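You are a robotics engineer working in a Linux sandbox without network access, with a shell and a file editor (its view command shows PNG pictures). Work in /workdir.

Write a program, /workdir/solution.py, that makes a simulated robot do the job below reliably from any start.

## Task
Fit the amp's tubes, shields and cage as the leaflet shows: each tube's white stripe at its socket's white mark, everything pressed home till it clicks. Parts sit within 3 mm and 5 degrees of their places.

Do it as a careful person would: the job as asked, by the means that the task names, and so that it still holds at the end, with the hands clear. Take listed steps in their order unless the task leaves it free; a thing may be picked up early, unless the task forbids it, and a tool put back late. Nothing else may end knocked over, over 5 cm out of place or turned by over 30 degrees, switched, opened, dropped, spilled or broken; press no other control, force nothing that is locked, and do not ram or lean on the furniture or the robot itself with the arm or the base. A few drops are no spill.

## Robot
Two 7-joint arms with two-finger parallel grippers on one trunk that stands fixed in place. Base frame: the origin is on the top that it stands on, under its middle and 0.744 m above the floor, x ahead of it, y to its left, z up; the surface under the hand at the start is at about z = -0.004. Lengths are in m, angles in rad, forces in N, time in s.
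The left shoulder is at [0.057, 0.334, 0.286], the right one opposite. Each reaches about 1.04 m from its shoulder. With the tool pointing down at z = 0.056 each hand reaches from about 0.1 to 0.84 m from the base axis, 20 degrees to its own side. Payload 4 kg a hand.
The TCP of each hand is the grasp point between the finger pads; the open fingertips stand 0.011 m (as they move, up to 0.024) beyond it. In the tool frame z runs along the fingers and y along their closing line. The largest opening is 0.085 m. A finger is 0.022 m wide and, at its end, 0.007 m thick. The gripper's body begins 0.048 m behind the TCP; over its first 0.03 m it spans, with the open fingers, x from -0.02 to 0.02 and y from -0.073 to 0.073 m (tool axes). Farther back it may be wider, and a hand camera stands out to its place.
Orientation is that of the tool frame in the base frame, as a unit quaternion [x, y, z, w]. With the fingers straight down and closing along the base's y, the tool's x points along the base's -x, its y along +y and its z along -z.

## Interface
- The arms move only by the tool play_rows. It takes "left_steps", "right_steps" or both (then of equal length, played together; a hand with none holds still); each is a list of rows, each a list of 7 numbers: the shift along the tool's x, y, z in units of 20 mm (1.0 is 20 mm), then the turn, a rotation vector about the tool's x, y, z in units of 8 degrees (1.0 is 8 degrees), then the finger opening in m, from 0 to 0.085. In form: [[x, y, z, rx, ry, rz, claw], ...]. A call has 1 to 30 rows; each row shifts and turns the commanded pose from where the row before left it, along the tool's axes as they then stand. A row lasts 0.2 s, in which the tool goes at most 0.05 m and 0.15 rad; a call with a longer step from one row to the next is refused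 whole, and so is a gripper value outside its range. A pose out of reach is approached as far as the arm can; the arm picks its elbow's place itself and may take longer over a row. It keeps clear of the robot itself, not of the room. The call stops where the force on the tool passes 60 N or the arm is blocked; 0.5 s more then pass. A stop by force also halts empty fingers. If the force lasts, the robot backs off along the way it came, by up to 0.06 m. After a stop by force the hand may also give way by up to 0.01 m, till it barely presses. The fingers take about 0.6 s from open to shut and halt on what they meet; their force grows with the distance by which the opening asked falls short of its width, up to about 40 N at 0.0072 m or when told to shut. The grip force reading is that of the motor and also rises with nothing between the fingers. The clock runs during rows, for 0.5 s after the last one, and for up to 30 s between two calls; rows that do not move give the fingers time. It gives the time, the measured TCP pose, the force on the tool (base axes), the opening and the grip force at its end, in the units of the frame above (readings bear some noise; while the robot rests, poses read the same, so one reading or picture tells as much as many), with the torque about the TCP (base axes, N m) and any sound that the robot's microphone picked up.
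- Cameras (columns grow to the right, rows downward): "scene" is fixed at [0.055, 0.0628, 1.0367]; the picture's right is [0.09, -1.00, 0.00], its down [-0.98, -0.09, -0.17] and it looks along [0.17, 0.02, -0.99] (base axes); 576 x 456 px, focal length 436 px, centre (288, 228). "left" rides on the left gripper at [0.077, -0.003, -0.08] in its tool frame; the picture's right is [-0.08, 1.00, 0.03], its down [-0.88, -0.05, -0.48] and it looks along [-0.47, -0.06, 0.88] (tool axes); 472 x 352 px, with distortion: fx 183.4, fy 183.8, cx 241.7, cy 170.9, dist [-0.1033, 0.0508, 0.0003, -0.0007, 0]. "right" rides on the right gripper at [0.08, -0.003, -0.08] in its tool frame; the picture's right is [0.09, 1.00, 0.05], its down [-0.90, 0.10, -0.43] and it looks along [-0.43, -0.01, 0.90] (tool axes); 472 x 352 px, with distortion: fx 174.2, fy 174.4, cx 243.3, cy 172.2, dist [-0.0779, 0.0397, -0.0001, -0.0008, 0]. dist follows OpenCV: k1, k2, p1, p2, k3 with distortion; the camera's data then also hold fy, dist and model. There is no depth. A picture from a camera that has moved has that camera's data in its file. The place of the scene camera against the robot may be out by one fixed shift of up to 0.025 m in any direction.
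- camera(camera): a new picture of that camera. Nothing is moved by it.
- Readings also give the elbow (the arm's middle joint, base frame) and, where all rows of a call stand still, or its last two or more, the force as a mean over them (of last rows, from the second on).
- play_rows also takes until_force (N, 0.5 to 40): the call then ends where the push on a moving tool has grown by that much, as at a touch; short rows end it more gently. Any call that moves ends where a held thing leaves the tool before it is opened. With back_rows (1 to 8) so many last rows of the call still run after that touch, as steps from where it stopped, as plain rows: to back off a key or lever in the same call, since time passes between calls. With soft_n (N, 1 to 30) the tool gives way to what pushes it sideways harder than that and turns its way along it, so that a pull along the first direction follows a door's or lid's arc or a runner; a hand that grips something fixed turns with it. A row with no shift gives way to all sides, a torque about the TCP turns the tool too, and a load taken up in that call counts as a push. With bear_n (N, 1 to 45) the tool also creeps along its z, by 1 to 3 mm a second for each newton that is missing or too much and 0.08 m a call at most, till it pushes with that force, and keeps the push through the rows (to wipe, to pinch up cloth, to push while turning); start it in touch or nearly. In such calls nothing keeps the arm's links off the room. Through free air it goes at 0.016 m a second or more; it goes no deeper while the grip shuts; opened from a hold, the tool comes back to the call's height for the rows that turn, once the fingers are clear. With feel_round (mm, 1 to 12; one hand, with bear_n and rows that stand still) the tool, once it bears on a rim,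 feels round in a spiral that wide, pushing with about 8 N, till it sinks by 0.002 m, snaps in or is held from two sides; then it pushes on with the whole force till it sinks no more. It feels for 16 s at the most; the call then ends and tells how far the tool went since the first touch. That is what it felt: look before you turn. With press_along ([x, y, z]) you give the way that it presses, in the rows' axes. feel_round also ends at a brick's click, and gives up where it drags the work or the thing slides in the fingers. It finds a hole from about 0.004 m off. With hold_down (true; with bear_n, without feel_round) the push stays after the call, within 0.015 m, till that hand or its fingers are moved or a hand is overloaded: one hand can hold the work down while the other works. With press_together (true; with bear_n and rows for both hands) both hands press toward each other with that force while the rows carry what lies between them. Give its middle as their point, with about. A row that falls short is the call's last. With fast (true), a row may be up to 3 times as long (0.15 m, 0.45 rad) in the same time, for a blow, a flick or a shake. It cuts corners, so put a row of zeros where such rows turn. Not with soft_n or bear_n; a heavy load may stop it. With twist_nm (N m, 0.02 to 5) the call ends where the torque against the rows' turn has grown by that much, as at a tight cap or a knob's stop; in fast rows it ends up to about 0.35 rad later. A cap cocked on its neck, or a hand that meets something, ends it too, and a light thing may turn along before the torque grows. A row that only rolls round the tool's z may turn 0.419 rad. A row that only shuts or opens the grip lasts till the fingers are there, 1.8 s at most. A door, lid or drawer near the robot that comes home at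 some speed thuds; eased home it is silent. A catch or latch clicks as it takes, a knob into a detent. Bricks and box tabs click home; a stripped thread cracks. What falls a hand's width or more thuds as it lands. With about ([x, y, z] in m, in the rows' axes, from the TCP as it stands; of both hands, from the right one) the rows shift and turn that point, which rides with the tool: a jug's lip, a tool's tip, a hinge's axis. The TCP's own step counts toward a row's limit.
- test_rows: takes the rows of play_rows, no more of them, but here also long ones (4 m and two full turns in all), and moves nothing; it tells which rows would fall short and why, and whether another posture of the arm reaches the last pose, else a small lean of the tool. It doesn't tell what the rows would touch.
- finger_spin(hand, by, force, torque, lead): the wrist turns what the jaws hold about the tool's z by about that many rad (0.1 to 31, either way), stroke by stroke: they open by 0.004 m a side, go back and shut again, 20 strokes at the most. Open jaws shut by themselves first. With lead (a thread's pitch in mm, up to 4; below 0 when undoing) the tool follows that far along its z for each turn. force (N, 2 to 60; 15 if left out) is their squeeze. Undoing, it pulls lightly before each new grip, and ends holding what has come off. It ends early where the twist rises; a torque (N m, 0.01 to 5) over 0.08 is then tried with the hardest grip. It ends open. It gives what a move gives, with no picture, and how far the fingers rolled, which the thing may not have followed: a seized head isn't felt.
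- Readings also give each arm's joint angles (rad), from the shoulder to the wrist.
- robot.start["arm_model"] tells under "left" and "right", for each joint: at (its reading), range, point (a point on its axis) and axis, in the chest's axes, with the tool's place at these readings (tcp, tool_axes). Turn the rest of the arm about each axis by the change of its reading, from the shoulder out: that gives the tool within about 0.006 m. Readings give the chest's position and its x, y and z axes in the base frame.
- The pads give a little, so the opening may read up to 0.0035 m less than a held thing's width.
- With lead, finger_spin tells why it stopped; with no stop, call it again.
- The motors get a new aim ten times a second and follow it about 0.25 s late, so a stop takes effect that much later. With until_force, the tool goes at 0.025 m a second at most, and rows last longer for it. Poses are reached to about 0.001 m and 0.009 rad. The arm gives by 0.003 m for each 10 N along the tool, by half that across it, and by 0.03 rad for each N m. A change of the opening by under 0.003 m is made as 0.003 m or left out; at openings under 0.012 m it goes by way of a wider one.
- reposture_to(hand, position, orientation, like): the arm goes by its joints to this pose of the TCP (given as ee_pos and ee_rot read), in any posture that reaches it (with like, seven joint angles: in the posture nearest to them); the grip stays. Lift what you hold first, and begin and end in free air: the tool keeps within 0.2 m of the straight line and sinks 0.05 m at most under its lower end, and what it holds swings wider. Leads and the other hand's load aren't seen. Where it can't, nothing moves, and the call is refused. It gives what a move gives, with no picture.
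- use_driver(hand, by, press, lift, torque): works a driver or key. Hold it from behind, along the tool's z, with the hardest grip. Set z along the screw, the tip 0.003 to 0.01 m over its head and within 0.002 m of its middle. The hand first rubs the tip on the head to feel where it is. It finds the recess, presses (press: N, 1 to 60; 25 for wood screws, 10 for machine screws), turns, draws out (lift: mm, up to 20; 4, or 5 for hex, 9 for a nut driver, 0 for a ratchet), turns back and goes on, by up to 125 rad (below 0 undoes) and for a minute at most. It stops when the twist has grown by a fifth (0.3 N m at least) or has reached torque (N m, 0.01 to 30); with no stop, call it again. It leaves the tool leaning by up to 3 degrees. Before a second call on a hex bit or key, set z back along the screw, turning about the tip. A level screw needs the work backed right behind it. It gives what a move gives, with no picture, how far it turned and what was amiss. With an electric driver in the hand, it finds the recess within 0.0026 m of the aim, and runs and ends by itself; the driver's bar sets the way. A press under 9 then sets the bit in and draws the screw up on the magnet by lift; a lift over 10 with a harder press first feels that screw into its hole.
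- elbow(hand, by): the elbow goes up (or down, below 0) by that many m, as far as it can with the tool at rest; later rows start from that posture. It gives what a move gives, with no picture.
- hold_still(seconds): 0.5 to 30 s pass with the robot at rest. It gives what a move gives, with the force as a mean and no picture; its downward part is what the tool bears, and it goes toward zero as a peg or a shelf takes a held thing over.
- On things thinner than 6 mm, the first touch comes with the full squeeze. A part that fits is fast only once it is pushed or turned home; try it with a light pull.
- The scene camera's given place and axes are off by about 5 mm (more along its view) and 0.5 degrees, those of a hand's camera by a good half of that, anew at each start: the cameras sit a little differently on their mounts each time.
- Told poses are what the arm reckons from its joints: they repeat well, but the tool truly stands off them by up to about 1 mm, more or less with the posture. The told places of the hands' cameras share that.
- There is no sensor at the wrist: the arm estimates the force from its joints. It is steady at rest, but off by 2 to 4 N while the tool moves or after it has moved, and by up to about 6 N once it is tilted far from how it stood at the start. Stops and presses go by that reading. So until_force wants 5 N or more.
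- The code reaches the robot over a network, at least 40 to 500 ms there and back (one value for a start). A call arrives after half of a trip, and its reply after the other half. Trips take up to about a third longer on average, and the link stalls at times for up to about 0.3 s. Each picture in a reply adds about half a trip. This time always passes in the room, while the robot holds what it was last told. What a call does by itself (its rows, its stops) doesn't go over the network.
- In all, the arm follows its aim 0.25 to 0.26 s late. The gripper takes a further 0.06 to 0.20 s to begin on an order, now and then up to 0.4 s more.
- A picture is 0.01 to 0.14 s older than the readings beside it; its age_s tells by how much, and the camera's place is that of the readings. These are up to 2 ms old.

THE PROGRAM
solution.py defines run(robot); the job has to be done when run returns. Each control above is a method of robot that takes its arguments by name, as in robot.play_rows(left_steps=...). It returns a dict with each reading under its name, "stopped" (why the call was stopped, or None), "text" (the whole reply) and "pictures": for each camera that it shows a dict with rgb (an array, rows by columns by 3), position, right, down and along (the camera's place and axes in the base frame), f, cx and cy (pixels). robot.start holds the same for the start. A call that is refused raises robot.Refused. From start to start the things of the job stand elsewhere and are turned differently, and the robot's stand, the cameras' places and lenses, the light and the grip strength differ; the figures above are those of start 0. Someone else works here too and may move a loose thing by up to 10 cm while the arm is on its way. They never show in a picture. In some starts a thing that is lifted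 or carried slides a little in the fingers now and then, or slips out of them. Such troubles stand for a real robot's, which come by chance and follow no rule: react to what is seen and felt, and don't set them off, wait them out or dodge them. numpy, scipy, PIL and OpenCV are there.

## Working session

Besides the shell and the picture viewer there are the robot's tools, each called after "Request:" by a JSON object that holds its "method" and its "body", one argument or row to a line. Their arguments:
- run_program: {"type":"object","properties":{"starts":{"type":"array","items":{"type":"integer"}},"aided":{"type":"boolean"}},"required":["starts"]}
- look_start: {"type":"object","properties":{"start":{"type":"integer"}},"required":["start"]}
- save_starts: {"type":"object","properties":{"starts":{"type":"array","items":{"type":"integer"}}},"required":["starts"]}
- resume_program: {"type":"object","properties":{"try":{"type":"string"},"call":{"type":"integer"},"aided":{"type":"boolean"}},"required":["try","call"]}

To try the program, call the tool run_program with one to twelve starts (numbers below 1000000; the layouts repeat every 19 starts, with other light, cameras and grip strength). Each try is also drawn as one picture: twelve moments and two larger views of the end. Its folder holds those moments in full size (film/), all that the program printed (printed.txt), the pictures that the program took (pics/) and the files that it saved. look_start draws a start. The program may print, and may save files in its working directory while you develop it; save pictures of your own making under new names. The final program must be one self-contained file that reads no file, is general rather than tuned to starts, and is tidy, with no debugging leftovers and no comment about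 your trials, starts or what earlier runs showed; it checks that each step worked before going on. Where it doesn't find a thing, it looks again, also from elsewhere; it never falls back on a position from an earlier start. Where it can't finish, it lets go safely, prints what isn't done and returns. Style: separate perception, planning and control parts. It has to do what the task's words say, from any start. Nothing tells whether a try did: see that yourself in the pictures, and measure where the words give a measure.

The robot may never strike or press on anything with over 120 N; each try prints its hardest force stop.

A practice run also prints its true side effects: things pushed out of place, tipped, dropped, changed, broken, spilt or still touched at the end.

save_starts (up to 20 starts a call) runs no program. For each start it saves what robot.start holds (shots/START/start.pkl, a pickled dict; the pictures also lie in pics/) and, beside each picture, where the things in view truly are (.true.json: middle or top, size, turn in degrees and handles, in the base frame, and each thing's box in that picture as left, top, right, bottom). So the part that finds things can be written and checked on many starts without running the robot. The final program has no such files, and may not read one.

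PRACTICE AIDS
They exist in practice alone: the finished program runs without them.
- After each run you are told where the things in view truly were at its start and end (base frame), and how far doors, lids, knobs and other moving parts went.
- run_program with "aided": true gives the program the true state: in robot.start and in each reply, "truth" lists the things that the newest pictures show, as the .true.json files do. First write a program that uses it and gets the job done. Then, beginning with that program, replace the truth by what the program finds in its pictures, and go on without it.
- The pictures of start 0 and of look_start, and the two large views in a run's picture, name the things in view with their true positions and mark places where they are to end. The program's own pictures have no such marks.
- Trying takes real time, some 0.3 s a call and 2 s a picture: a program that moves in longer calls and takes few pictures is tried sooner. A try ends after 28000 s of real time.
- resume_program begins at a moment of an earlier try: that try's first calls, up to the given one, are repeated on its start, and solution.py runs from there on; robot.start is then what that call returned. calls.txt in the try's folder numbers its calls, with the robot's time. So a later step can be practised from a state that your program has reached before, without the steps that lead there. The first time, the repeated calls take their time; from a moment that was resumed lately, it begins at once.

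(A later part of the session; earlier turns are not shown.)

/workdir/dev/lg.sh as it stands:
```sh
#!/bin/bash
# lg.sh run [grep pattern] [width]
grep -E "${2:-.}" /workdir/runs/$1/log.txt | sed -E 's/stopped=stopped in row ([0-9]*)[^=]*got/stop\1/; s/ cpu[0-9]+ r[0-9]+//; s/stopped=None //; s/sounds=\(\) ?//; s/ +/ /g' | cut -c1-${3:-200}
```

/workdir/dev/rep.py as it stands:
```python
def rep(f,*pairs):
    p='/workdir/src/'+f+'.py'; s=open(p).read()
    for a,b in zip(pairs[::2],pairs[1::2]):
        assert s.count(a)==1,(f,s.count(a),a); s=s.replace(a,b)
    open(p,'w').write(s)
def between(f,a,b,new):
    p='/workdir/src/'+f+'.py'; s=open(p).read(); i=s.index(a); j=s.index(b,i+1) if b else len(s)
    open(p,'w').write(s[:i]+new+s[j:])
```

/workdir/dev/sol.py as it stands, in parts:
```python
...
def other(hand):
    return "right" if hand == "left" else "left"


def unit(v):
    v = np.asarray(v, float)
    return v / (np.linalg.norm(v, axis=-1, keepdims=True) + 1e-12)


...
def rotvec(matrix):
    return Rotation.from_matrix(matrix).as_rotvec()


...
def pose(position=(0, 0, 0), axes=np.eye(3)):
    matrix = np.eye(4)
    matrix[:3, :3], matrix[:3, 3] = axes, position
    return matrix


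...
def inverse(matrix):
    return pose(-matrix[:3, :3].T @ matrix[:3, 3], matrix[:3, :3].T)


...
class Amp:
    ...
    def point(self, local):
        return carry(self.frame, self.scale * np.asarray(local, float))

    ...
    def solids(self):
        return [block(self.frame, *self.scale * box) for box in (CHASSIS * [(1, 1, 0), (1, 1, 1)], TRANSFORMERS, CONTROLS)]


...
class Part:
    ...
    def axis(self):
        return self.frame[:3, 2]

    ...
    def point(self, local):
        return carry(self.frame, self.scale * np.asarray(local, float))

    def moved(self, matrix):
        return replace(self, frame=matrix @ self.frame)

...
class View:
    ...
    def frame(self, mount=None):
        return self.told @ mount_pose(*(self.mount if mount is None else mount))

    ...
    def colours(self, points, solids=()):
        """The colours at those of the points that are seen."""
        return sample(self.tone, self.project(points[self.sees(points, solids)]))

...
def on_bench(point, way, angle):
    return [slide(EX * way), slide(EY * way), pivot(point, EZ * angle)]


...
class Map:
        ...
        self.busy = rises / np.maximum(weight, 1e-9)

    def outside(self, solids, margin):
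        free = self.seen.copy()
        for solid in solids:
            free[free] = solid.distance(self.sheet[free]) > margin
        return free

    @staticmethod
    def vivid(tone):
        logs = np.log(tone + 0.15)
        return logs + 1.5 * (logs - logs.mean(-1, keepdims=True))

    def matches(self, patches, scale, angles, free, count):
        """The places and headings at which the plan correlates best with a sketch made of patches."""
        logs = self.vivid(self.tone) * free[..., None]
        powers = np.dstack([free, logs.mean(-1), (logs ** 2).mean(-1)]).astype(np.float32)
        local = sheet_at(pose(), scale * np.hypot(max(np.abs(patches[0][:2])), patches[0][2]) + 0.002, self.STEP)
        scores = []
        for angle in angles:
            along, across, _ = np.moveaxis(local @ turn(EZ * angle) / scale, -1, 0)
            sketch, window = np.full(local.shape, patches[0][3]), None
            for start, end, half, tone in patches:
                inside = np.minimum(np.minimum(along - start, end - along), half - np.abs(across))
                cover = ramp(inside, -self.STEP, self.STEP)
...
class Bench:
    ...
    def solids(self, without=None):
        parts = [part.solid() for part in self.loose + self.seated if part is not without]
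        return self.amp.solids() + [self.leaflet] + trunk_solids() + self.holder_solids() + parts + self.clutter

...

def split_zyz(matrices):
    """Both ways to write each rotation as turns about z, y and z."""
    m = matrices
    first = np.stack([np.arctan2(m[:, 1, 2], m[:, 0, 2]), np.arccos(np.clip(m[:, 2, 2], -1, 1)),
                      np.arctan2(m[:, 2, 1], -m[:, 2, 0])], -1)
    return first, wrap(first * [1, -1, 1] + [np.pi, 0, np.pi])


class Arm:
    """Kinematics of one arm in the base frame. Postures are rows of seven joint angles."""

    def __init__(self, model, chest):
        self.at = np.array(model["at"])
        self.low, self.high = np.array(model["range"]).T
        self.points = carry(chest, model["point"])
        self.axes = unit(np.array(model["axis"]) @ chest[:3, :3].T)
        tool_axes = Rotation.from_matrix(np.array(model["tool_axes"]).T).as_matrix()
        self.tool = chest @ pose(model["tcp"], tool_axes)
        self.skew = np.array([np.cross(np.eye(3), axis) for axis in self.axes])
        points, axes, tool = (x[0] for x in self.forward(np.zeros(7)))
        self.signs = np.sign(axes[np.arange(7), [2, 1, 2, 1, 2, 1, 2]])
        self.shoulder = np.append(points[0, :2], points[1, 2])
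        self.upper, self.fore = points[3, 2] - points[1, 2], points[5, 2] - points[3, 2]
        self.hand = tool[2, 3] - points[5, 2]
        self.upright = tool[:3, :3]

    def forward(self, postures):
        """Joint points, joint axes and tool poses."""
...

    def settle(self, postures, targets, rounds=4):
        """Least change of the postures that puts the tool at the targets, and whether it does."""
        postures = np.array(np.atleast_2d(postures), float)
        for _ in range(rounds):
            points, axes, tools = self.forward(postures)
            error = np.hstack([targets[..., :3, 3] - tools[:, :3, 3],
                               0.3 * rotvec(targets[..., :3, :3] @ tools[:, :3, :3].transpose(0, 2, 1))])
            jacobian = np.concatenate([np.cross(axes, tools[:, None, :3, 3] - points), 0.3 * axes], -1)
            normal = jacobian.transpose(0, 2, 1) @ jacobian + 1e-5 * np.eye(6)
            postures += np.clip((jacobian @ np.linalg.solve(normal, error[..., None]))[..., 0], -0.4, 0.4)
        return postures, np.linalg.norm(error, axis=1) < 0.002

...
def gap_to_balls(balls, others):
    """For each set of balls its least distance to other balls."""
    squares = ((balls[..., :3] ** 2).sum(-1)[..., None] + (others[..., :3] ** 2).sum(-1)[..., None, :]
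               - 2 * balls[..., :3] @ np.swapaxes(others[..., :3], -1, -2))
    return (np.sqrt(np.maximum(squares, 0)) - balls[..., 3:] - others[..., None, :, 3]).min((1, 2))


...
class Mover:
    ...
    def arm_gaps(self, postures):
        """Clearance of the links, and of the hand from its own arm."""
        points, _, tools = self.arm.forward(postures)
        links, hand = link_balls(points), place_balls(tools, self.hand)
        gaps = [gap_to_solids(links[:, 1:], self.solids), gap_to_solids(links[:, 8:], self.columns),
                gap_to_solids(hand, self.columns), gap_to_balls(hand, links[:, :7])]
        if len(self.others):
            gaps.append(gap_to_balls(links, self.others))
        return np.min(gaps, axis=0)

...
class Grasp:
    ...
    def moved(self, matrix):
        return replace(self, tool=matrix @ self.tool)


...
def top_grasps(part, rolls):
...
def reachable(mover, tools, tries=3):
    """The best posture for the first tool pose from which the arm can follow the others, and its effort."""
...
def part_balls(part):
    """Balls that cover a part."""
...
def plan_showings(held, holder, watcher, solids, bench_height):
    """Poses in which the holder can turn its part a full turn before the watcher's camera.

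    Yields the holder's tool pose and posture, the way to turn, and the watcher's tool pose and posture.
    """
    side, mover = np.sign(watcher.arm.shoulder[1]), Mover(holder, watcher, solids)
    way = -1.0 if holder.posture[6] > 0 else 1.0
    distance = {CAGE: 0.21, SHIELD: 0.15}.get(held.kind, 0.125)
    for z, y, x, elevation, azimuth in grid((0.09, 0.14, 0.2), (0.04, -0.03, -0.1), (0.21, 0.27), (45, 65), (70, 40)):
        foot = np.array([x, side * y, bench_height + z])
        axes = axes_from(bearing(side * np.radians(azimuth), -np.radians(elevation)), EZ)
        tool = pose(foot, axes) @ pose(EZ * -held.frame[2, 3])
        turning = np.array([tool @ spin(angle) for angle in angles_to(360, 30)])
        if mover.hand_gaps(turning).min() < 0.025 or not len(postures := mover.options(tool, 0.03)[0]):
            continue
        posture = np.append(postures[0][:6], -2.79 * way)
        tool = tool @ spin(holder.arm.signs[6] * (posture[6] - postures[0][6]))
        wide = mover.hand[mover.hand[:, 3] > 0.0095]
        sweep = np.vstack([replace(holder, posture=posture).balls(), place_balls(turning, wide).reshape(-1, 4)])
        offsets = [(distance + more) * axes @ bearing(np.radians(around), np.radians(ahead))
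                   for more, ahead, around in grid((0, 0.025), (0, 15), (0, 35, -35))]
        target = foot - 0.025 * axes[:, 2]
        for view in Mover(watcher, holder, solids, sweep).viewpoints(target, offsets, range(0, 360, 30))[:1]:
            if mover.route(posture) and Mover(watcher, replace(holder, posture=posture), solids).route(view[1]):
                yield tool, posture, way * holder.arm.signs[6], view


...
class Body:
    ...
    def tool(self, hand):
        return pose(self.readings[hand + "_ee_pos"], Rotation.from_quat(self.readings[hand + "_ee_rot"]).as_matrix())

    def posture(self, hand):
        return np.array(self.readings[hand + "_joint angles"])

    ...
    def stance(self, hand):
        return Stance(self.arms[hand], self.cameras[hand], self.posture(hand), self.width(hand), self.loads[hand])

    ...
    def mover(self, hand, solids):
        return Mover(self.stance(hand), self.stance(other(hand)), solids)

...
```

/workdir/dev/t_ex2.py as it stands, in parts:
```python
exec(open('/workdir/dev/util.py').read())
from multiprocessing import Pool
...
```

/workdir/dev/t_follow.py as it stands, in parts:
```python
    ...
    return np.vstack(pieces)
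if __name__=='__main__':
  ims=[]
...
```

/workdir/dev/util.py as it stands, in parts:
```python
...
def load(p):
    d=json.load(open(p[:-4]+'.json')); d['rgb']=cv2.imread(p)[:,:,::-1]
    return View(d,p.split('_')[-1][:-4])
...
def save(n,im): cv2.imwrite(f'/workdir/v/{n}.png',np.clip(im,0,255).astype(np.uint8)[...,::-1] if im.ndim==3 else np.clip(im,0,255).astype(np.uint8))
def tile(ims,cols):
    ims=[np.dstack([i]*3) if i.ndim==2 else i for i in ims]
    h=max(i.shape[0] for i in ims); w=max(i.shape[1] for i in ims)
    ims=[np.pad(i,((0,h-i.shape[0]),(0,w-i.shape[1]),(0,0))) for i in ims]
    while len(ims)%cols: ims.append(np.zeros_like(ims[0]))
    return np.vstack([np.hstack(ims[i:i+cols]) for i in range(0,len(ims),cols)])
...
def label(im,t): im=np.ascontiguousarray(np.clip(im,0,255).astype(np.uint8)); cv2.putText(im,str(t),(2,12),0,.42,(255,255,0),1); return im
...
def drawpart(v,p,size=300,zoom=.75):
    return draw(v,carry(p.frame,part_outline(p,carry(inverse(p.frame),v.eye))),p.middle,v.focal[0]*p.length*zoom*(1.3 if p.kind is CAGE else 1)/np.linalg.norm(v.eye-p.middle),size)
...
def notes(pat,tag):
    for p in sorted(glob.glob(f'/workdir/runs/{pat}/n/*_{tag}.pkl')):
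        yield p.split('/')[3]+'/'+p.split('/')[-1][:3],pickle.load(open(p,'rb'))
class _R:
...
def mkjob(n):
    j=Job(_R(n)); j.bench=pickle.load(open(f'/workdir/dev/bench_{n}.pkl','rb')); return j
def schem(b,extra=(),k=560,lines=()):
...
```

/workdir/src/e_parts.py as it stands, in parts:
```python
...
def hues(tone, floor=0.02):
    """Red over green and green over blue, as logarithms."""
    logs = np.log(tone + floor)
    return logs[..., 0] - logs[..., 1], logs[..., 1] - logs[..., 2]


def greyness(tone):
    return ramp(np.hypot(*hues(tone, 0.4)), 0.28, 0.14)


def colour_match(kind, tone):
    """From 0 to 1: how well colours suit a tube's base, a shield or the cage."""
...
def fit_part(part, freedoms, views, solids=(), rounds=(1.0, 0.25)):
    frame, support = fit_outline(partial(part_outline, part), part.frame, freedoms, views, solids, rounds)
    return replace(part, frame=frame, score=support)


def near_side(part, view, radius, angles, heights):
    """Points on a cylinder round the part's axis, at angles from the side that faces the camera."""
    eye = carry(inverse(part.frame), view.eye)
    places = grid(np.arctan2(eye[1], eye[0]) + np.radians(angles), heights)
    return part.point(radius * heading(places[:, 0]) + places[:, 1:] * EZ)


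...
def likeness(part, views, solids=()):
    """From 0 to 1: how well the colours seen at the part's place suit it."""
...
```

```bash
cd /workdir && python3 - <<'E'
exec(open('/workdir/dev/rep.py').read())
rep('m_arm','''    """Kinematics of one arm in the base frame. Postures are rows of seven joint angles."""
''','''    """Kinematics of one arm in the base frame. Postures are rows of seven joint angles.

    The wrist is kept bent to one side, so that no move leads through its straight, singular posture.
    """
''','''        self.low, self.high = np.array(model["range"]).T
''','''        self.low, self.high = np.array(model["range"]).T
        self.low[5] = 0.2
''','''    def settle(self, postures''','''    @staticmethod
    def _jacobians(points, axes, tools):
        return np.concatenate([np.cross(axes, tools[:, None, :3, 3] - points), LEVER * axes], -1)

    def leverage(self, postures):
        """The tool's travel per radian in its weakest direction; zero in a singular posture."""
        return np.linalg.svd(self._jacobians(*self.forward(postures)), compute_uv=False)[:, -1]

    def settle(self, postures''','''                               0.3 * rotvec(''','''                               LEVER * rotvec(''',
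'''            jacobian = np.concatenate([np.cross(axes, tools[:, None, :3, 3] - points), 0.3 * axes], -1)
''','''            jacobian = self._jacobians(points, axes, tools)
''','''def split_zyz''','''LEVER = 0.3


def split_zyz''')
rep('n_world','''        """Clearance of the links, and of the hand from its own arm."""''','''        """Clearance of the links, of the hand from its own arm, and of the posture from singular ones."""''',
'''gap_to_balls(hand, links[:, :7])]''','''gap_to_balls(hand, links[:, :7]), self.arm.leverage(postures)]''')
rep('p_grasp','(45, 65), (70, 40)):','(45, 65), (70, 110, 40)):')
E
cat > dev/t_show.py <<'E'
exec(open('/workdir/dev/util.py').read())
import time
from multiprocessing import Pool
np.set_printoptions(precision=2)
def mk(n):
    j=Job(_R(n)); b=pickle.load(open(f'/workdir/dev/bench_{n}.pkl','rb')); b.mistaken=[]; j.scout.bench=b; return j
def parked(j,hand):
    place = np.array([0.38, 0.4 if hand == "left" else -0.4, 0.36]); m=j.body.mover(hand,j.scout.solids())
    return replace(j.body.stance(hand),posture=reachable(m,[pose(place,DOWN)])[0])
def one(n):
    j=mk(n); B=j.scout.bench; amp=B.amp; P={h:parked(j,h) for h in HANDS}; out=[]
    for kind in (PREAMP,RECTIFIER,CAGE):
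        p=Part(kind,amp.scale,pose()); g=next(top_grasps(p,[0])); held=p.moved(inverse(g.tool))
        if kind is CAGE: B.seated=[Part(k,amp.scale,pose(amp.point(pl),amp.frame[:3,:3])) for k,pl in STEPS[:-1]]; B.loose=[]
        for h in HANDS:
            H=replace(P[h],width=g.width,load=part_balls(held)); t=time.time()
            sh=next(plan_showings(held,H,P[other(h)],j.scout.solids(),amp.bench),None)
            if not sh: out.append(f'{n} {kind.name} {h} NONE'); continue
            tool,q,way,(vt,vq)=sh
            out.append(' '.join(map(str,(n,kind.name[:3],h[0],held.moved(tool).frame[:3,3],tool[:3,2],q[:6],vq[:6],'%.3f %.3f %.1fs'%(H.arm.leverage(q)[0],P[other(h)].arm.leverage(vq)[0],time.time()-t)))))
    return '\n'.join(out)
if __name__=='__main__':
  with Pool(2) as P:
    for s in P.imap(one,map(int,sys.argv[1:])): print(s)
E
python3 dev/t_show.py 0 3 5 9
```

```text
0 pre l [ 0.21 -0.04  0.09] [-0.24 -0.66 -0.71] [-0.38  1.18 -1.47  2.4   1.44  0.44] [-0.12  0.95 -0.3   2.05 -0.86  1.05] 0.041 0.122 0.1s
0 pre r [0.21 0.04 0.09] [-0.24  0.66 -0.71] [ 0.11  0.55 -0.47  2.41 -1.42  0.54] [-0.52  1.29 -1.02  2.   -0.02  0.79] 0.048 0.138 0.2s
0 rec l [ 0.21 -0.04  0.09] [-0.24 -0.66 -0.71] [-0.46  1.14 -1.52  2.39  1.22  0.44] [-0.03  0.85 -0.33  1.98 -0.78  1.07] 0.052 0.124 0.1s
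0 rec r [0.21 0.04 0.09] [-0.24  0.66 -0.71] [ 0.01  0.5  -0.52  2.4  -1.25  0.57] [-0.54  1.35 -1.65  2.42  1.35  0.57] 0.055 0.054 0.2s
0 cag l [ 0.21 -0.04  0.14] [-0.24 -0.66 -0.71] [-0.54  1.03 -1.67  2.32  0.84  0.52] [ 0.21 -0.32 -0.4   2.35 -0.7   0.78] 0.088 0.083 0.1s
0 cag r [0.21 0.04 0.14] [-0.24  0.66 -0.71] [-0.2   0.35 -0.72  2.33 -0.98  0.68] [-1.09  0.53 -2.08  2.33  0.32  0.63] 0.076 0.093 0.1s
3 pre l [ 0.21 -0.04  0.08] [-0.24 -0.66 -0.71] [-0.41  1.17 -1.48  2.39  1.36  0.44] [ 0.74  0.73  0.76  2.25 -1.17  1.53] 0.044 0.127 0.1s
3 pre r [0.21 0.04 0.08] [-0.24  0.66 -0.71] [ 1.09  0.61  0.89  2.44 -1.44  1.27] [-0.49  0.91 -1.    2.22 -0.47  0.58] 0.090 0.113 0.1s
3 rec l [ 0.21 -0.04  0.08] [-0.24 -0.66 -0.71] [-0.5   1.12 -1.54  2.38  1.12  0.45] [ 0.79  0.76  0.74  2.25 -1.25  1.51] 0.060 0.125 0.1s
3 rec r [0.21 0.04 0.08] [-0.24  0.66 -0.71] [ 1.08  0.55  0.96  2.43 -1.33  1.29] [-0.41  0.93 -0.98  2.23 -0.54  0.5 ] 0.089 0.104 0.1s
3 cag l [ 0.21 -0.04  0.13] [-0.24 -0.66 -0.71] [-0.61  0.85 -1.54  2.31  0.33  0.42] [ 1.95 -0.42  0.73  2.37  0.35  0.65] 0.120 0.081 0.1s
3 cag r [0.21 0.04 0.13] [-0.24  0.66 -0.71] [ 1.28  0.42  1.21  2.37 -1.18  1.35] [-1.11  0.53 -2.07  2.34  0.24  0.57] 0.078 0.091 0.1s
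5 pre l [ 0.21 -0.04  0.08] [-0.24 -0.66 -0.71] [-0.38  1.18 -1.47  2.4   1.43  0.44] [ 0.28  1.    0.29  2.1  -1.07  1.42] 0.041 0.140 0.1s
5 pre r [0.21 0.04 0.08] [-0.24  0.66 -0.71] [ 0.1   0.55 -0.47  2.41 -1.41  0.54] [-0.55  1.18 -0.79  2.15 -0.44  0.65] 0.048 0.121 0.1s
5 rec l [ 0.21 -0.04  0.08] [-0.24 -0.66 -0.71] [-0.47  1.14 -1.52  2.39  1.2   0.44] [ 0.05  0.48 -0.53  2.18 -0.72  0.71] 0.054 0.093 0.1s
5 rec r [0.21 0.04 0.08] [-0.24  0.66 -0.71] [-0.    0.5  -0.52  2.4  -1.24  0.58] [-0.55  1.18 -0.79  2.15 -0.44  0.65] 0.056 0.121 0.1s
5 cag l [ 0.21 -0.04  0.13] [-0.24 -0.66 -0.71] [-0.57  0.86 -1.52  2.32  0.39  0.39] [ 0.05 -0.4  -0.66  2.37 -0.64  0.68] 0.114 0.080 0.1s
5 cag r [0.21 0.04 0.13] [-0.24  0.66 -0.71] [-0.21  0.35 -0.72  2.33 -0.97  0.68] [-1.32  0.53 -1.97  2.43 -0.11  0.46] 0.077 0.080 0.2s
9 pre l [ 0.21 -0.04  0.09] [ 0.14 -0.4  -0.91] [-1.06 -0.43 -1.85  2.39 -1.32  0.56] [-0.11  1.01 -0.28  2.03 -0.88  1.23] 0.049 0.134 0.2s
9 pre r [0.21 0.04 0.09] [-0.24  0.66 -0.71] [ 0.09  0.54 -0.48  2.41 -1.38  0.54] [-0.57  1.19 -0.78  2.21 -0.5   0.6 ] 0.049 0.114 0.1s
9 rec l [ 0.21 -0.04  0.09] [-0.24 -0.66 -0.71] [-0.48  1.13 -1.53  2.38  1.16  0.45] [-1.11 -0.55 -1.46  2.43 -1.33  0.99] 0.057 0.070 0.2s
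9 rec r [0.21 0.04 0.09] [-0.24  0.66 -0.71] [-0.02  0.48 -0.53  2.4  -1.21  0.58] [-0.57  1.19 -0.78  2.21 -0.5   0.6 ] 0.058 0.114 0.1s
9 cag l [ 0.21 -0.04  0.14] [-0.24 -0.66 -0.71] [-0.59  0.85 -1.53  2.32  0.36  0.41] [ 0.11 -0.28 -0.49  2.32 -0.69  0.81] 0.117 0.084 0.1s
9 cag r [0.21 0.04 0.14] [-0.24  0.66 -0.71] [-0.23  0.34 -0.75  2.32 -0.95  0.69] [-1.22  0.53 -2.12  2.39  0.2   0.5 ] 0.079 0.088 0.2s
```

```bash
cd /workdir && for r in runs/021_*; do echo ${r#runs/} $(grep -c "has slid" $r/printed.txt) $(grep -c "slipped out" $r/printed.txt); done; ls runs/021_start53/n/ck* runs/021_start52/n/ck*; dev/lg.sh 021_start44 . 230 | sed 's/TRUTH.*//' | sed -n 170,178p;  dev/lg.sh 021_start48 . 300 | sed -n 129,141p; grep -h -B1 "has moved" runs/021_*/log.txt | cut -c1-300
```

```text
021_start39 11 2
021_start40 0 0
021_start41 4 1
021_start44 6 2
021_start46 0 0
021_start47 0 0
021_start48 0 0
021_start49 0 0
021_start51 5 1
021_start52 3 0
021_start53 0 0
021_start54 0 0
runs/021_start52/n/ck_0.pkl
runs/021_start52/n/ck_195.pkl
runs/021_start52/n/ck_201.pkl
runs/021_start52/n/ck_285.pkl
runs/021_start52/n/ck_315.pkl
runs/021_start52/n/ck_343.pkl
runs/021_start52/n/ck_383.pkl
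runs/021_start52/n/ck_389.pkl
runs/021_start52/n/ck_444.pkl
runs/021_start52/n/ck_450.pkl
runs/021_start52/n/ck_479.pkl
runs/021_start52/n/ck_50.pkl
runs/021_start52/n/ck_536.pkl
runs/021_start52/n/ck_543.pkl
runs/021_start52/n/ck_633.pkl
runs/021_start52/n/ck_639.pkl
runs/021_start52/n/ck_731.pkl
runs/021_start52/n/ck_737.pkl
runs/021_start52/n/ck_773.pkl
runs/021_start52/n/ck_874.pkl
runs/021_start52/n/ck_880.pkl
runs/021_start53/n/ck_0.pkl
runs/021_start53/n/ck_193.pkl
runs/021_start53/n/ck_199.pkl
runs/021_start53/n/ck_258.pkl
runs/021_start53/n/ck_318.pkl
runs/021_start53/n/ck_325.pkl
runs/021_start53/n/ck_433.pkl
runs/021_start53/n/ck_439.pkl
runs/021_start53/n/ck_44.pkl
runs/021_start53/n/ck_503.pkl
runs/021_start53/n/ck_510.pkl
runs/021_start53/n/ck_591.pkl
runs/021_start53/n/ck_597.pkl
runs/021_start53/n/ck_681.pkl
runs/021_start53/n/ck_690.pkl
runs/021_start53/n/ck_722.pkl
runs/021_start53/n/ck_780.pkl
runs/021_start53/n/ck_786.pkl
170 c957 t2148 examine shield score=0.4148 shift=[-0.0007 -0.0005 0.0007] ends=(-0.5551998 0.5538576) 
171 c957 t2148 grasp shield cost=0.8116
172 c962 t2158 confirm shield score=0.6386 shift=[0.0008 0.0014 0. ] 
173 c965 t2164 reach hand=right short=0.0006511 force=[0.7 0.2 2.2]
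174 c966 t2166 shut hand=right width=0.0371 expected=0.03862 force=[ 0.7 -0.4 0.8]
175 c967 t2168 event call=play_rows heard=None stopped=stopped in row 5 (right hand): the held thing left the tool; the commanded pose is now the measured one L=(0.3804 0.3996 0.3594) R=(0.0614 -0.1859 0.0839)
176 c967 t2168 setback text=lifting the shield was stopped: stopped in row 5 (right hand): the held thing left the tool; the commanded pose is now the measured one
177 c971 t2176 checkpoint 
178 c1031 t2312 survey found=((cage 0.46 [ 0.3795 -0.3433 0.0266]) (shield 0.54 [ 0.0391 -0.1942 0.0183]))
129 c598 t1418 examine shield score=0.358 shift=[-0.002 0.0001 -0.0012] ends=(0.96953475 0) TRUTH [([0.281, 0.101, 0.095], 32.0, 0), ([0.205, -0.339, 0.013], -7.0, 90)]
130 c598 t1418 grasp shield cost=0.9306
131 c602 t1427 confirm shield score=0.4786 shift=[-0. -0.0001 0. ] TRUTH [([0.281, 0.101, 0.095], 32.0, 0), ([0.205, -0.339, 0.013], -7.0, 90)]
132 c605 t1433 reach hand=right short=0.0007037 force=[-0.6 -0.3 -1.8]
133 c606 t1435 shut hand=right width=0 expected=0.03664 force=[-0.5 -0.6 -1.8]
134 c608 t1438 setback text=the right hand did not get its grip
135 c611 t1444 checkpoint 
136 c665 t1547 survey found=((cage 0.4 [ 0.3448 -0.2793 0.021 ]) (shield 0.32 [ 0.1584 -0.3892 0.0131]))
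137 c673 t1580 examine shield score=0.3249 shift=[-0.0004 0.0001 -0.001 ] ends=(0 1.0292348) TRUTH [([0.281, 0.101, 0.095], 32.0, 0), ([0.158, -0.389, 0.012], 74.0, 89)]
138 c673 t1580 grasp shield cost=1.132
139 c677 t1596 confirm shield score=0.2498 shift=[-0.0001 0.0034 0. ] TRUTH [([0.281, 0.101, 0.095], 32.0, 0), ([0.158, -0.389, 0.012], 74.0, 89)]
140 c680 t1602 reach hand=right short=0.0003931 force=[ 0. -0.5 -1.9]
141 c681 t1604 shut hand=right width=0.0367 expected=0.03664 force=[ 0.2 -0.8 -1.9]
174 c1009 t2074 cpu128 r1821 confirm shield score=0.09834 shift=[ 0.0042 -0.0024  0.    ] TRUTH [([0.168, -0.172, 0.015], -83.0, 90), ([0.191, -0.298, 0.015], 30.0, 90)]
175 c1009 t2074 cpu128 r1821 setback  text=the shield has moved
--
49 c352 t817 cpu46 r665 confirm power tube score=0.07697 shift=[ 0.0002 -0.0006  0.    ] TRUTH [([0.413, 0.295, 0.045], 178.0, 0)]
50 c352 t817 cpu46 r665 setback  text=the power tube has moved
--
56 c512 t1101 cpu110 r943 confirm power tube score=0.06811 shift=[-0.0006  0.0008  0.    ] TRUTH [([0.218, 0.322, 0.05], -46.0, 0)]
57 c512 t1101 cpu110 r943 setback  text=the power tube has moved
--
62 c594 t1288 cpu123 r1066 confirm power tube score=0.02972 shift=[-0.0005  0.0009  0.    ] TRUTH [([0.218, 0.322, 0.05], -46.0, 0)]
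63 c594 t1288 cpu123 r1066 setback  text=the power tube has moved
--
84 c740 t1607 cpu137 r1294 confirm rectifier score=0.247 shift=[ 0.0011 -0.0046  0.    ] TRUTH [([0.28, 0.325, 0.054], -3.0, 0)]
85 c740 t1607 cpu137 r1294 setback  text=the rectifier has moved
--
90 c817 t1787 cpu149 r1410 confirm rectifier score=0.1997 shift=[-0.0022 -0.004   0.    ] TRUTH [([0.28, 0.325, 0.054], -3.0, 0)]
91 c817 t1787 cpu149 r1410 setback  text=the rectifier has moved
--
144 c727 t1593 cpu68 r1295 confirm cage score=0.5844 shift=[-0.0044 -0.0017  0.    ] TRUTH [([0.376, -0.139, 0.017], 17.0, 90)]
145 c727 t1593 cpu68 r1295 setback  text=the cage has moved
```

```bash
cd /workdir && cat > /tmp/a.py <<'E'
exec(open('/workdir/dev/util.py').read())
ims=[]
for name,k in notes('02[01]*','confirm'):
    p,v=k['part'],k['views'][0]
    if p.axis[2]>.9 or k['score']<.3:
        print(name,p.kind.name,'up' if p.axis[2]>.9 else '',round(p.score,2),round(k['score'],2),k['shift'],'like %.2f'%likeness(p,[v]),'edge %.2f'%fit_part(p,on_bench(p.middle,.002,.02)[:2],[v]).score)
        ims.append(label(drawpart(v,p,240,1.0),name))
save('a',tile(ims[:24],6))
E
python3 /tmp/a.py
```

```text
020_start0/083 rectifier up 0.42 0.39 [-0.0002  0.0001  0.    ] like 0.75 edge 0.46
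020_start12/069 power tube up 0.33 0.15 [ 0.0006 -0.0014  0.    ] like 0.37 edge 0.37
020_start4/103 rectifier up 0.5 0.39 [-0.0001 -0.0002  0.    ] like 0.76 edge 0.48
020_start5/055 power tube up 0.25 0.25 [0. 0. 0.] like 0.11 edge 0.45
020_start7/071 power tube up 0.28 0.25 [ 0.0005 -0.0002  0.    ] like 0.35 edge 0.39
020_start9/008 preamp tube  0.38 0.24 [-0.0001  0.0007  0.    ] like 0.62 edge 0.39
021_start39/174 shield  0.39 0.1 [ 0.0042 -0.0024  0.    ] like 0.73 edge 0.17
021_start39/180 shield  0.36 0.27 [ 0.0002 -0.0008  0.    ] like 0.83 edge 0.26
021_start40/007 preamp tube up 0.23 0.51 [ 0.0003 -0.0009  0.    ] like 0.59 edge 0.65
021_start40/049 power tube up 0.33 0.08 [ 0.0002 -0.0006  0.    ] like 0.06 edge 0.59
021_start40/055 power tube up 0.29 0.19 [0.0003 0.0001 0.    ] like 0.08 edge 0.57
021_start40/071 rectifier up 0.46 0.33 [-0.0004 -0.0005  0.    ] like 0.54 edge 0.51
021_start40/087 shield  0.42 0.26 [-0.0003 -0.0002  0.    ] like 0.28 edge 0.49
021_start41/086 rectifier up 0.37 0.33 [-0.0009  0.0011  0.    ] like 0.88 edge 0.45
021_start44/125 rectifier  0.44 0.25 [0.0003 0.0012 0.    ] like 0.43 edge 0.28
021_start44/145 shield  0.43 0.2 [ 0.0004 -0.0008  0.    ] like 0.31 edge 0.39
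021_start46/059 power tube up 0.28 0.28 [0. 0. 0.] like 0.01 edge 0.48
021_start46/075 rectifier up 0.48 0.44 [-0.0002 -0.0012  0.    ] like 0.55 edge 0.59
021_start46/092 shield  0.32 0.27 [0.0001 0.0009 0.    ] like 0.92 edge 0.28
021_start46/120 shield  0.42 0.28 [0.0007 0.0003 0.    ] like 0.63 edge 0.32
021_start47/089 rectifier  0.36 0.26 [-0.0006  0.0005 -0.    ] like 0.63 edge 0.31
021_start47/142 shield  0.35 0.25 [0.     0.0005 0.    ] like 0.86 edge 0.27
021_start48/059 power tube  0.32 0.27 [-0.0004 -0.0014 -0.    ] like 0.92 edge 0.21
021_start48/139 shield  0.32 0.25 [-0.0001  0.0034  0.    ] like 0.86 edge 0.38
021_start49/103 shield up 0.53 0.48 [-0.0001  0.0003  0.    ] like 0.91 edge 0.52
021_start51/056 power tube up 0.23 0.07 [-0.0006  0.0008  0.    ] like 0.07 edge 0.38
021_start51/062 power tube up 0.27 0.03 [-0.0005  0.0009  0.    ] like 0.06 edge 0.41
021_start51/068 power tube up 0.16 0.16 [0. 0. 0.] like 0.02 edge 0.42
021_start51/084 rectifier up 0.47 0.25 [ 0.0011 -0.0046  0.    ] like 0.76 edge 0.47
021_start51/090 rectifier up 0.4 0.2 [-0.0022 -0.004   0.    ] like 0.77 edge 0.49
021_start51/096 rectifier up 0.37 0.41 [-0.0004  0.0002  0.    ] like 0.84 edge 0.54
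021_start51/116 shield  0.33 0.29 [ 0.0003 -0.      0.    ] like 0.64 edge 0.36
021_start51/202 cage  0.41 0.28 [-0.0005 -0.0003  0.    ] like 0.23 edge 0.56
021_start52/066 power tube up 0.38 0.17 [-0.0002 -0.0011  0.    ] like 0.50 edge 0.25
021_start52/131 shield  0.35 0.18 [-0.0014 -0.0012  0.    ] like 0.28 edge 0.26
021_start53/084 rectifier up 0.4 0.41 [0.0006 0.0018 0.    ] like 0.38 edge 0.61
021_start53/102 shield  0.44 0.22 [-0.0013  0.0002  0.    ] like 0.22 edge 0.41
021_start54/071 rectifier up 0.48 0.16 [0.     0.0025 0.    ] like 0.33 edge 0.61
```

View /workdir/v/a.png

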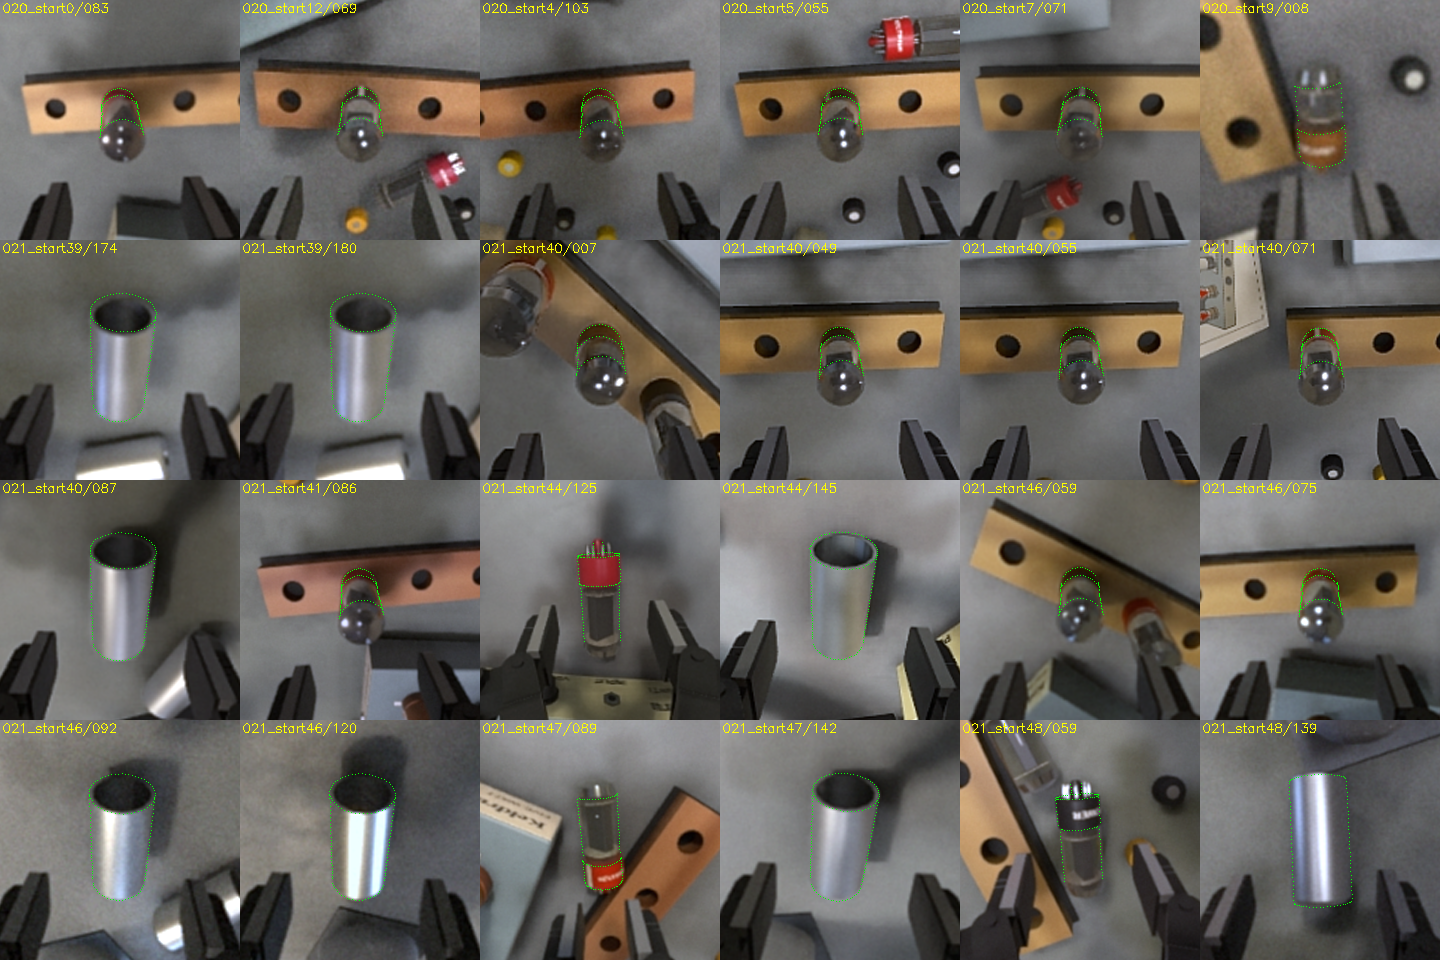

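```bash
cd /workdir && cat > /tmp/a.py <<'E'
exec(open('/workdir/dev/util.py').read())
ims=[]
for name,k in notes('02[01]*','examine'):
    p=k['found']
    if p.axis[2]>.9 and p.kind.is_tube or p.score<.27:
        l=likeness(p,k['views'],k['screens'])
        print(name,p.kind.name,'up' if p.axis[2]>.9 else '',round(k['part'].score,2),round(p.score,2),'like %.2f'%l,'edge %.2f'%(p.score/np.sqrt(l)),len(k['views']))
        if p.score<.26 and p.score>.1: ims+=[label(drawpart(v,p,240,.7),name) for v in (k['views']*2)[:4]]
save('a',tile(ims[:32],8)[:, :])
E
python3 /tmp/a.py
```

```text
020_start0/081 rectifier up 0.4 0.42 like 0.79 edge 0.47 4
020_start12/067 power tube up 0.31 0.33 like 0.52 edge 0.46 4
020_start4/101 rectifier up 0.44 0.5 like 0.83 edge 0.55 4
020_start5/053 power tube up 0.25 0.25 like 0.28 edge 0.48 4
020_start5/117 shield  0.45 0.03 like 0.12 edge 0.10 4
020_start7/069 power tube up 0.3 0.28 like 0.58 edge 0.37 4
021_start39/036 preamp tube  0.47 0.12 like 0.29 edge 0.22 4
021_start40/005 preamp tube up 0.4 0.23 like 0.22 edge 0.48 4
021_start40/021 preamp tube  0.53 0.0 like 0.00 edge nan 4
021_start40/047 power tube up 0.27 0.33 like 0.37 edge 0.54 4
021_start40/053 power tube up 0.3 0.29 like 0.34 edge 0.50 4
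021_start40/069 rectifier up 0.48 0.46 like 0.84 edge 0.51 4
021_start41/084 rectifier up 0.37 0.37 like 0.73 edge 0.43 4
021_start41/135 shield  0.5 0.01 like 0.15 edge 0.03 4
021_start44/005 preamp tube  0.46 0.0 like 0.00 edge nan 3
021_start46/057 power tube up 0.21 0.28 like 0.28 edge 0.54 4
021_start46/073 rectifier up 0.44 0.48 like 0.76 edge 0.55 4
021_start48/034 preamp tube  0.42 0.25 like 0.30 edge 0.45 4
021_start51/006 preamp tube  0.42 0.0 like 0.00 edge nan 4
021_start51/054 power tube up 0.18 0.23 like 0.25 edge 0.46 4
021_start51/060 power tube up 0.21 0.27 like 0.30 edge 0.49 4
021_start51/066 power tube up 0.18 0.16 like 0.15 edge 0.42 3
021_start51/082 rectifier up 0.37 0.47 like 0.83 edge 0.51 4
021_start51/088 rectifier up 0.4 0.4 like 0.84 edge 0.44 4
021_start51/094 rectifier up 0.42 0.37 like 0.85 edge 0.41 4
021_start52/064 power tube up 0.3 0.38 like 0.76 edge 0.43 4
021_start53/082 rectifier up 0.52 0.4 like 0.74 edge 0.46 3
021_start54/069 rectifier up 0.39 0.48 like 0.81 edge 0.53 4
021_start54/133 cage  0.52 0.08 like 0.59 edge 0.11 4
021_start54/153 cage  0.53 0.12 like 0.61 edge 0.15 4/tmp/a.py:7: RuntimeWarning: invalid value encountered in scalar divide
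  print(name,p.kind.name,'up' if p.axis[2]>.9 else '',round(k['part'].score,2),round(p.score,2),'like %.2f'%l,'edge %.2f'%(p.score/np.sqrt(l)),len(k['views']))
```

View /workdir/v/a.png

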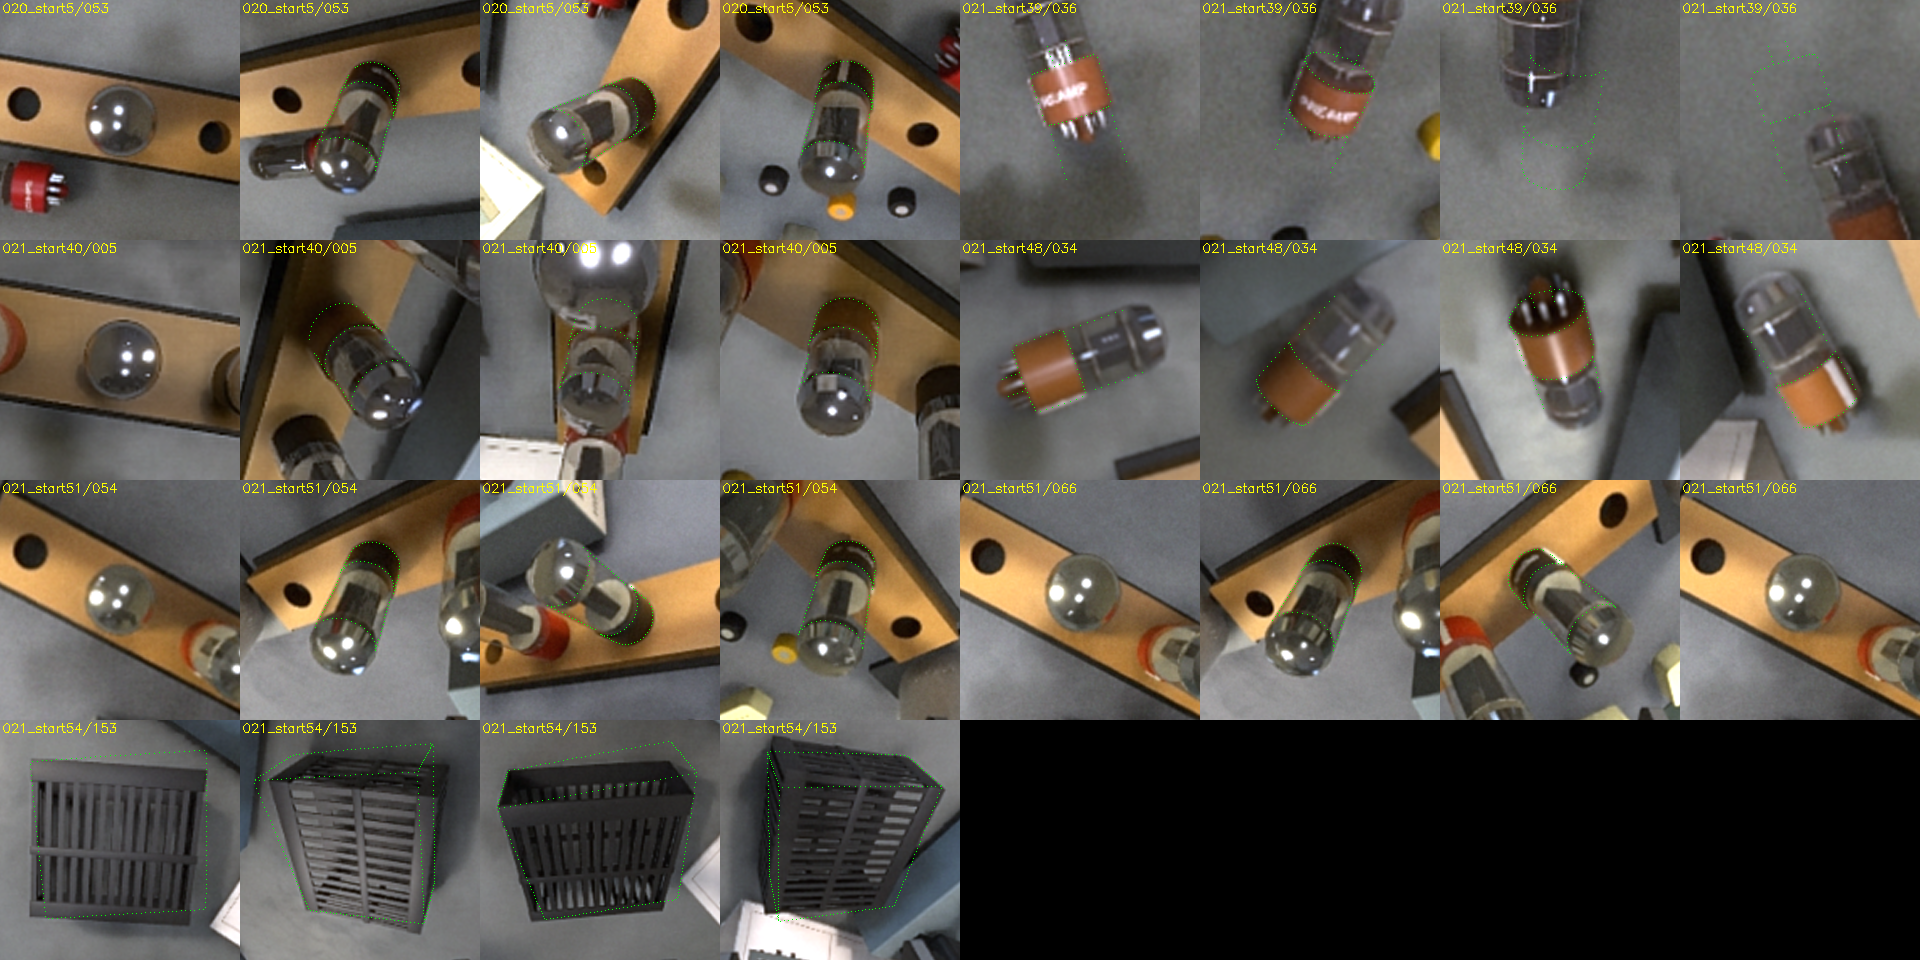

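```bash
cd /workdir && cat dev/surveys.py dev/t_sur.py; cat > /tmp/a.py <<'E'
exec(open('/workdir/dev/util.py').read())
np.set_printoptions(precision=2)
for name,k in notes('02[01]*','examine'):
    p=k['found']; kind=p.kind
    if p.axis[2]>.9 and p.kind.is_tube:
        B=[];I=[]
        for view in k['views']:
            if abs(unit(view.eye - p.middle) @ p.axis) > 0.94: continue
            B.append(view.colours(near_side(p, view, kind.radius, *PLAIN_BASE),k['screens']))
            I.append(view.colours(near_side(p, view, 0.004, (-50, 0, 50), np.linspace(0.045, kind.length - 0.008, 5)),k['screens']))
        B=np.vstack(B);I=np.vstack(I)
        print(name,kind.name[:3],np.median(B,0),'match',np.array([colour_match(q,B).mean() for q in (PREAMP,POWER,RECTIFIER)]),'chroma',np.percentile(np.hypot(*hues(B,.4)),[25,50,75]),'| inner',np.median(I,0),np.percentile(np.hypot(*hues(I,.4)),[25,50,75]),'%.2f'%greyness(I).mean())
E
python3 /tmp/a.py
```

```text
# list of (name, views, bench(with holder), truth dict kind->centres)
def all_surveys(pat='02*'):
    for n in NUMS: yield ('d',n)
    for p in sorted(glob.glob(f'/workdir/runs/{pat}/n/*_survey.pkl')): yield ('r',p)
def get_survey(key):
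    if key[0]=='d':
        T,vs,amp=cdata(key[1]); V=[v for t,v in vs[:2]]+[v for t,v in vs if t=='survey']
        b=Bench(amp,true_leaflet(T)); b.locate_holder(V)
        return str(key[1]),V,b,{k:[np.array(t['centre']) for t in T[n]] for n,k in KN.items()},WANT
    k=pickle.load(open(key[1],'rb')); b=k['bench']; T={}
    for p in b.loose: T.setdefault(p.kind,[]).append(p.middle)
    name=key[1].split('/')[3]+'/'+key[1].split('/')[-1][:3]
    if name.startswith('020_start9'): T[POWER]=[np.array([.388,.293,.014] if int(name[-3:])<10 else [.316,.323,.014])]
    b.loose=[]; b.clutter=[]
    return name,k['views'],b,T,k['wanted']
exec(open('/workdir/dev/util.py').read()); exec(open('/workdir/dev/surveys.py').read())
import time
from multiprocessing import Pool
cv2.setNumThreads(1)
def one(key):
    name,V,b,T,W=get_survey(key); t0=time.time()
    b.survey(V,W); s=name.ljust(5)
    for k,C in T.items():
        C=np.array(C); F=[(np.linalg.norm(C-p.middle,axis=1),p) for p in DEBUG['found'] if p.kind is k]
        s+=' '+k.name[:3]+' '+','.join('%.0f'%(100*max([0]+[p.score for d,p in F if d[i]<.006]))+'^'*int(C[i][2]>b.amp.bench+.033) for i in range(len(C)))+'/%.0f'%(100*max([0]+[p.score for d,p in F if d.min()>.02]))
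        s+=''.join('!' for d,p in F if p in b.loose and d.min()>.006)
    ims=[]
    for p in DEBUG['found']:
        if p.score>.2 and p.kind in T and np.linalg.norm(np.array(T[p.kind])-p.middle,axis=1).min()>.02:
            ims.append(label(drawpart(nearest_views(V,p.middle,(),1)[0],p,150),f'{name[-9:]} {p.kind.name[:3]}{p.score*100:.0f}'))
    return ims,s+f' {time.time()-t0:.0f}s'
keys=[k for k in all_surveys(sys.argv[1]) if (k[0]=='d' and len(sys.argv)>2) or k[0]=='r' and not ('020_start9/n/1' in k[1])]
with Pool(2) as P:
    I=[]
    for i,s in P.imap(one,keys): print(s,flush=True); I+=i
if I: save('false',tile(I[:60],10))
020_start0/081 rec [0.71 0.24 0.27] match [0.11 0.03 0.81] chroma [0.43 0.57 0.7 ] | inner [0.5  0.45 0.42] [0.06 0.07 0.08] 1.00
020_start12/067 pow [0.44 0.33 0.25] match [0.34 0.53 0.  ] chroma [0.15 0.19 0.22] | inner [0.61 0.54 0.55] [0.03 0.04 0.07] 1.00
020_start4/101 rec [0.63 0.2  0.12] match [0.07 0.   0.86] chroma [0.49 0.53 0.62] | inner [0.43 0.39 0.33] [0.06 0.09 0.11] 0.98
020_start5/053 pow [0.38 0.24 0.13] match [0.17 0.29 0.01] chroma [0.2  0.26 0.31] | inner [0.56 0.52 0.45] [0.03 0.08 0.11] 0.97
020_start7/069 pow [0.38 0.29 0.2 ] match [0.18 0.6  0.  ] chroma [0.16 0.19 0.22] | inner [0.5  0.44 0.41] [0.03 0.05 0.07] 0.99
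021_start40/005 pre [0.48 0.28 0.08] match [0.23 0.   0.  ] chroma [0.35 0.43 0.51] | inner [0.57 0.55 0.55] [0.02 0.05 0.06] 0.99
021_start40/047 pow [0.34 0.21 0.09] match [0.03 0.4  0.  ] chroma [0.17 0.24 0.29] | inner [0.49 0.42 0.38] [0.03 0.05 0.1 ] 0.96
021_start40/053 pow [0.3  0.23 0.13] match [0.08 0.35 0.  ] chroma [0.17 0.22 0.28] | inner [0.47 0.42 0.39] [0.03 0.04 0.07] 0.99
021_start40/069 rec [0.7  0.29 0.07] match [0.1  0.03 0.86] chroma [0.54 0.59 0.71] | inner [0.48 0.42 0.37] [0.03 0.05 0.09] 1.00
021_start41/084 rec [0.73 0.25 0.18] match [0.09 0.   0.77] chroma [0.42 0.48 0.65] | inner [0.43 0.39 0.39] [0.05 0.05 0.07] 0.97
021_start46/057 pow [0.35 0.25 0.09] match [0.04 0.28 0.  ] chroma [0.2  0.24 0.32] | inner [0.45 0.42 0.37] [0.03 0.06 0.07] 1.00
021_start46/073 rec [0.65 0.28 0.05] match [0.13 0.05 0.78] chroma [0.49 0.57 0.76] | inner [0.46 0.44 0.36] [0.02 0.04 0.07] 1.00
021_start51/054 pow [0.34 0.24 0.12] match [0.15 0.27 0.  ] chroma [0.21 0.25 0.33] | inner [0.56 0.51 0.41] [0.08 0.1  0.13] 0.98
021_start51/060 pow [0.45 0.32 0.16] match [0.19 0.32 0.  ] chroma [0.2  0.25 0.32] | inner [0.57 0.5  0.46] [0.06 0.09 0.12] 0.99
021_start51/066 pow [0.45 0.32 0.14] match [0.27 0.16 0.  ] chroma [0.24 0.32 0.38] | inner [0.6  0.57 0.48] [0.08 0.1  0.14] 0.97
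021_start51/082 rec [0.82 0.34 0.09] match [0.16 0.   0.86] chroma [0.58 0.66 0.8 ] | inner [0.54 0.53 0.47] [0.07 0.09 0.11] 0.99
021_start51/088 rec [0.92 0.36 0.1 ] match [0.16 0.   0.88] chroma [0.62 0.68 0.84] | inner [0.57 0.55 0.5 ] [0.05 0.09 0.12] 0.98
021_start51/094 rec [0.88 0.32 0.08] match [0.13 0.   0.89] chroma [0.61 0.67 0.81] | inner [0.64 0.6  0.5 ] [0.06 0.09 0.12] 0.97
021_start52/064 pow [0.33 0.25 0.16] match [0.04 0.78 0.  ] chroma [0.13 0.16 0.2 ] | inner [0.48 0.45 0.43] [0.03 0.04 0.06] 1.00
021_start53/082 rec [0.61 0.26 0.22] match [0.19 0.   0.77] chroma [0.4  0.42 0.52] | inner [0.47 0.45 0.44] [0.02 0.04 0.05] 1.00
021_start54/069 rec [0.66 0.28 0.16] match [0.22 0.   0.83] chroma [0.43 0.51 0.62] | inner [0.53 0.5  0.48] [0.02 0.04 0.07] 1.00
```

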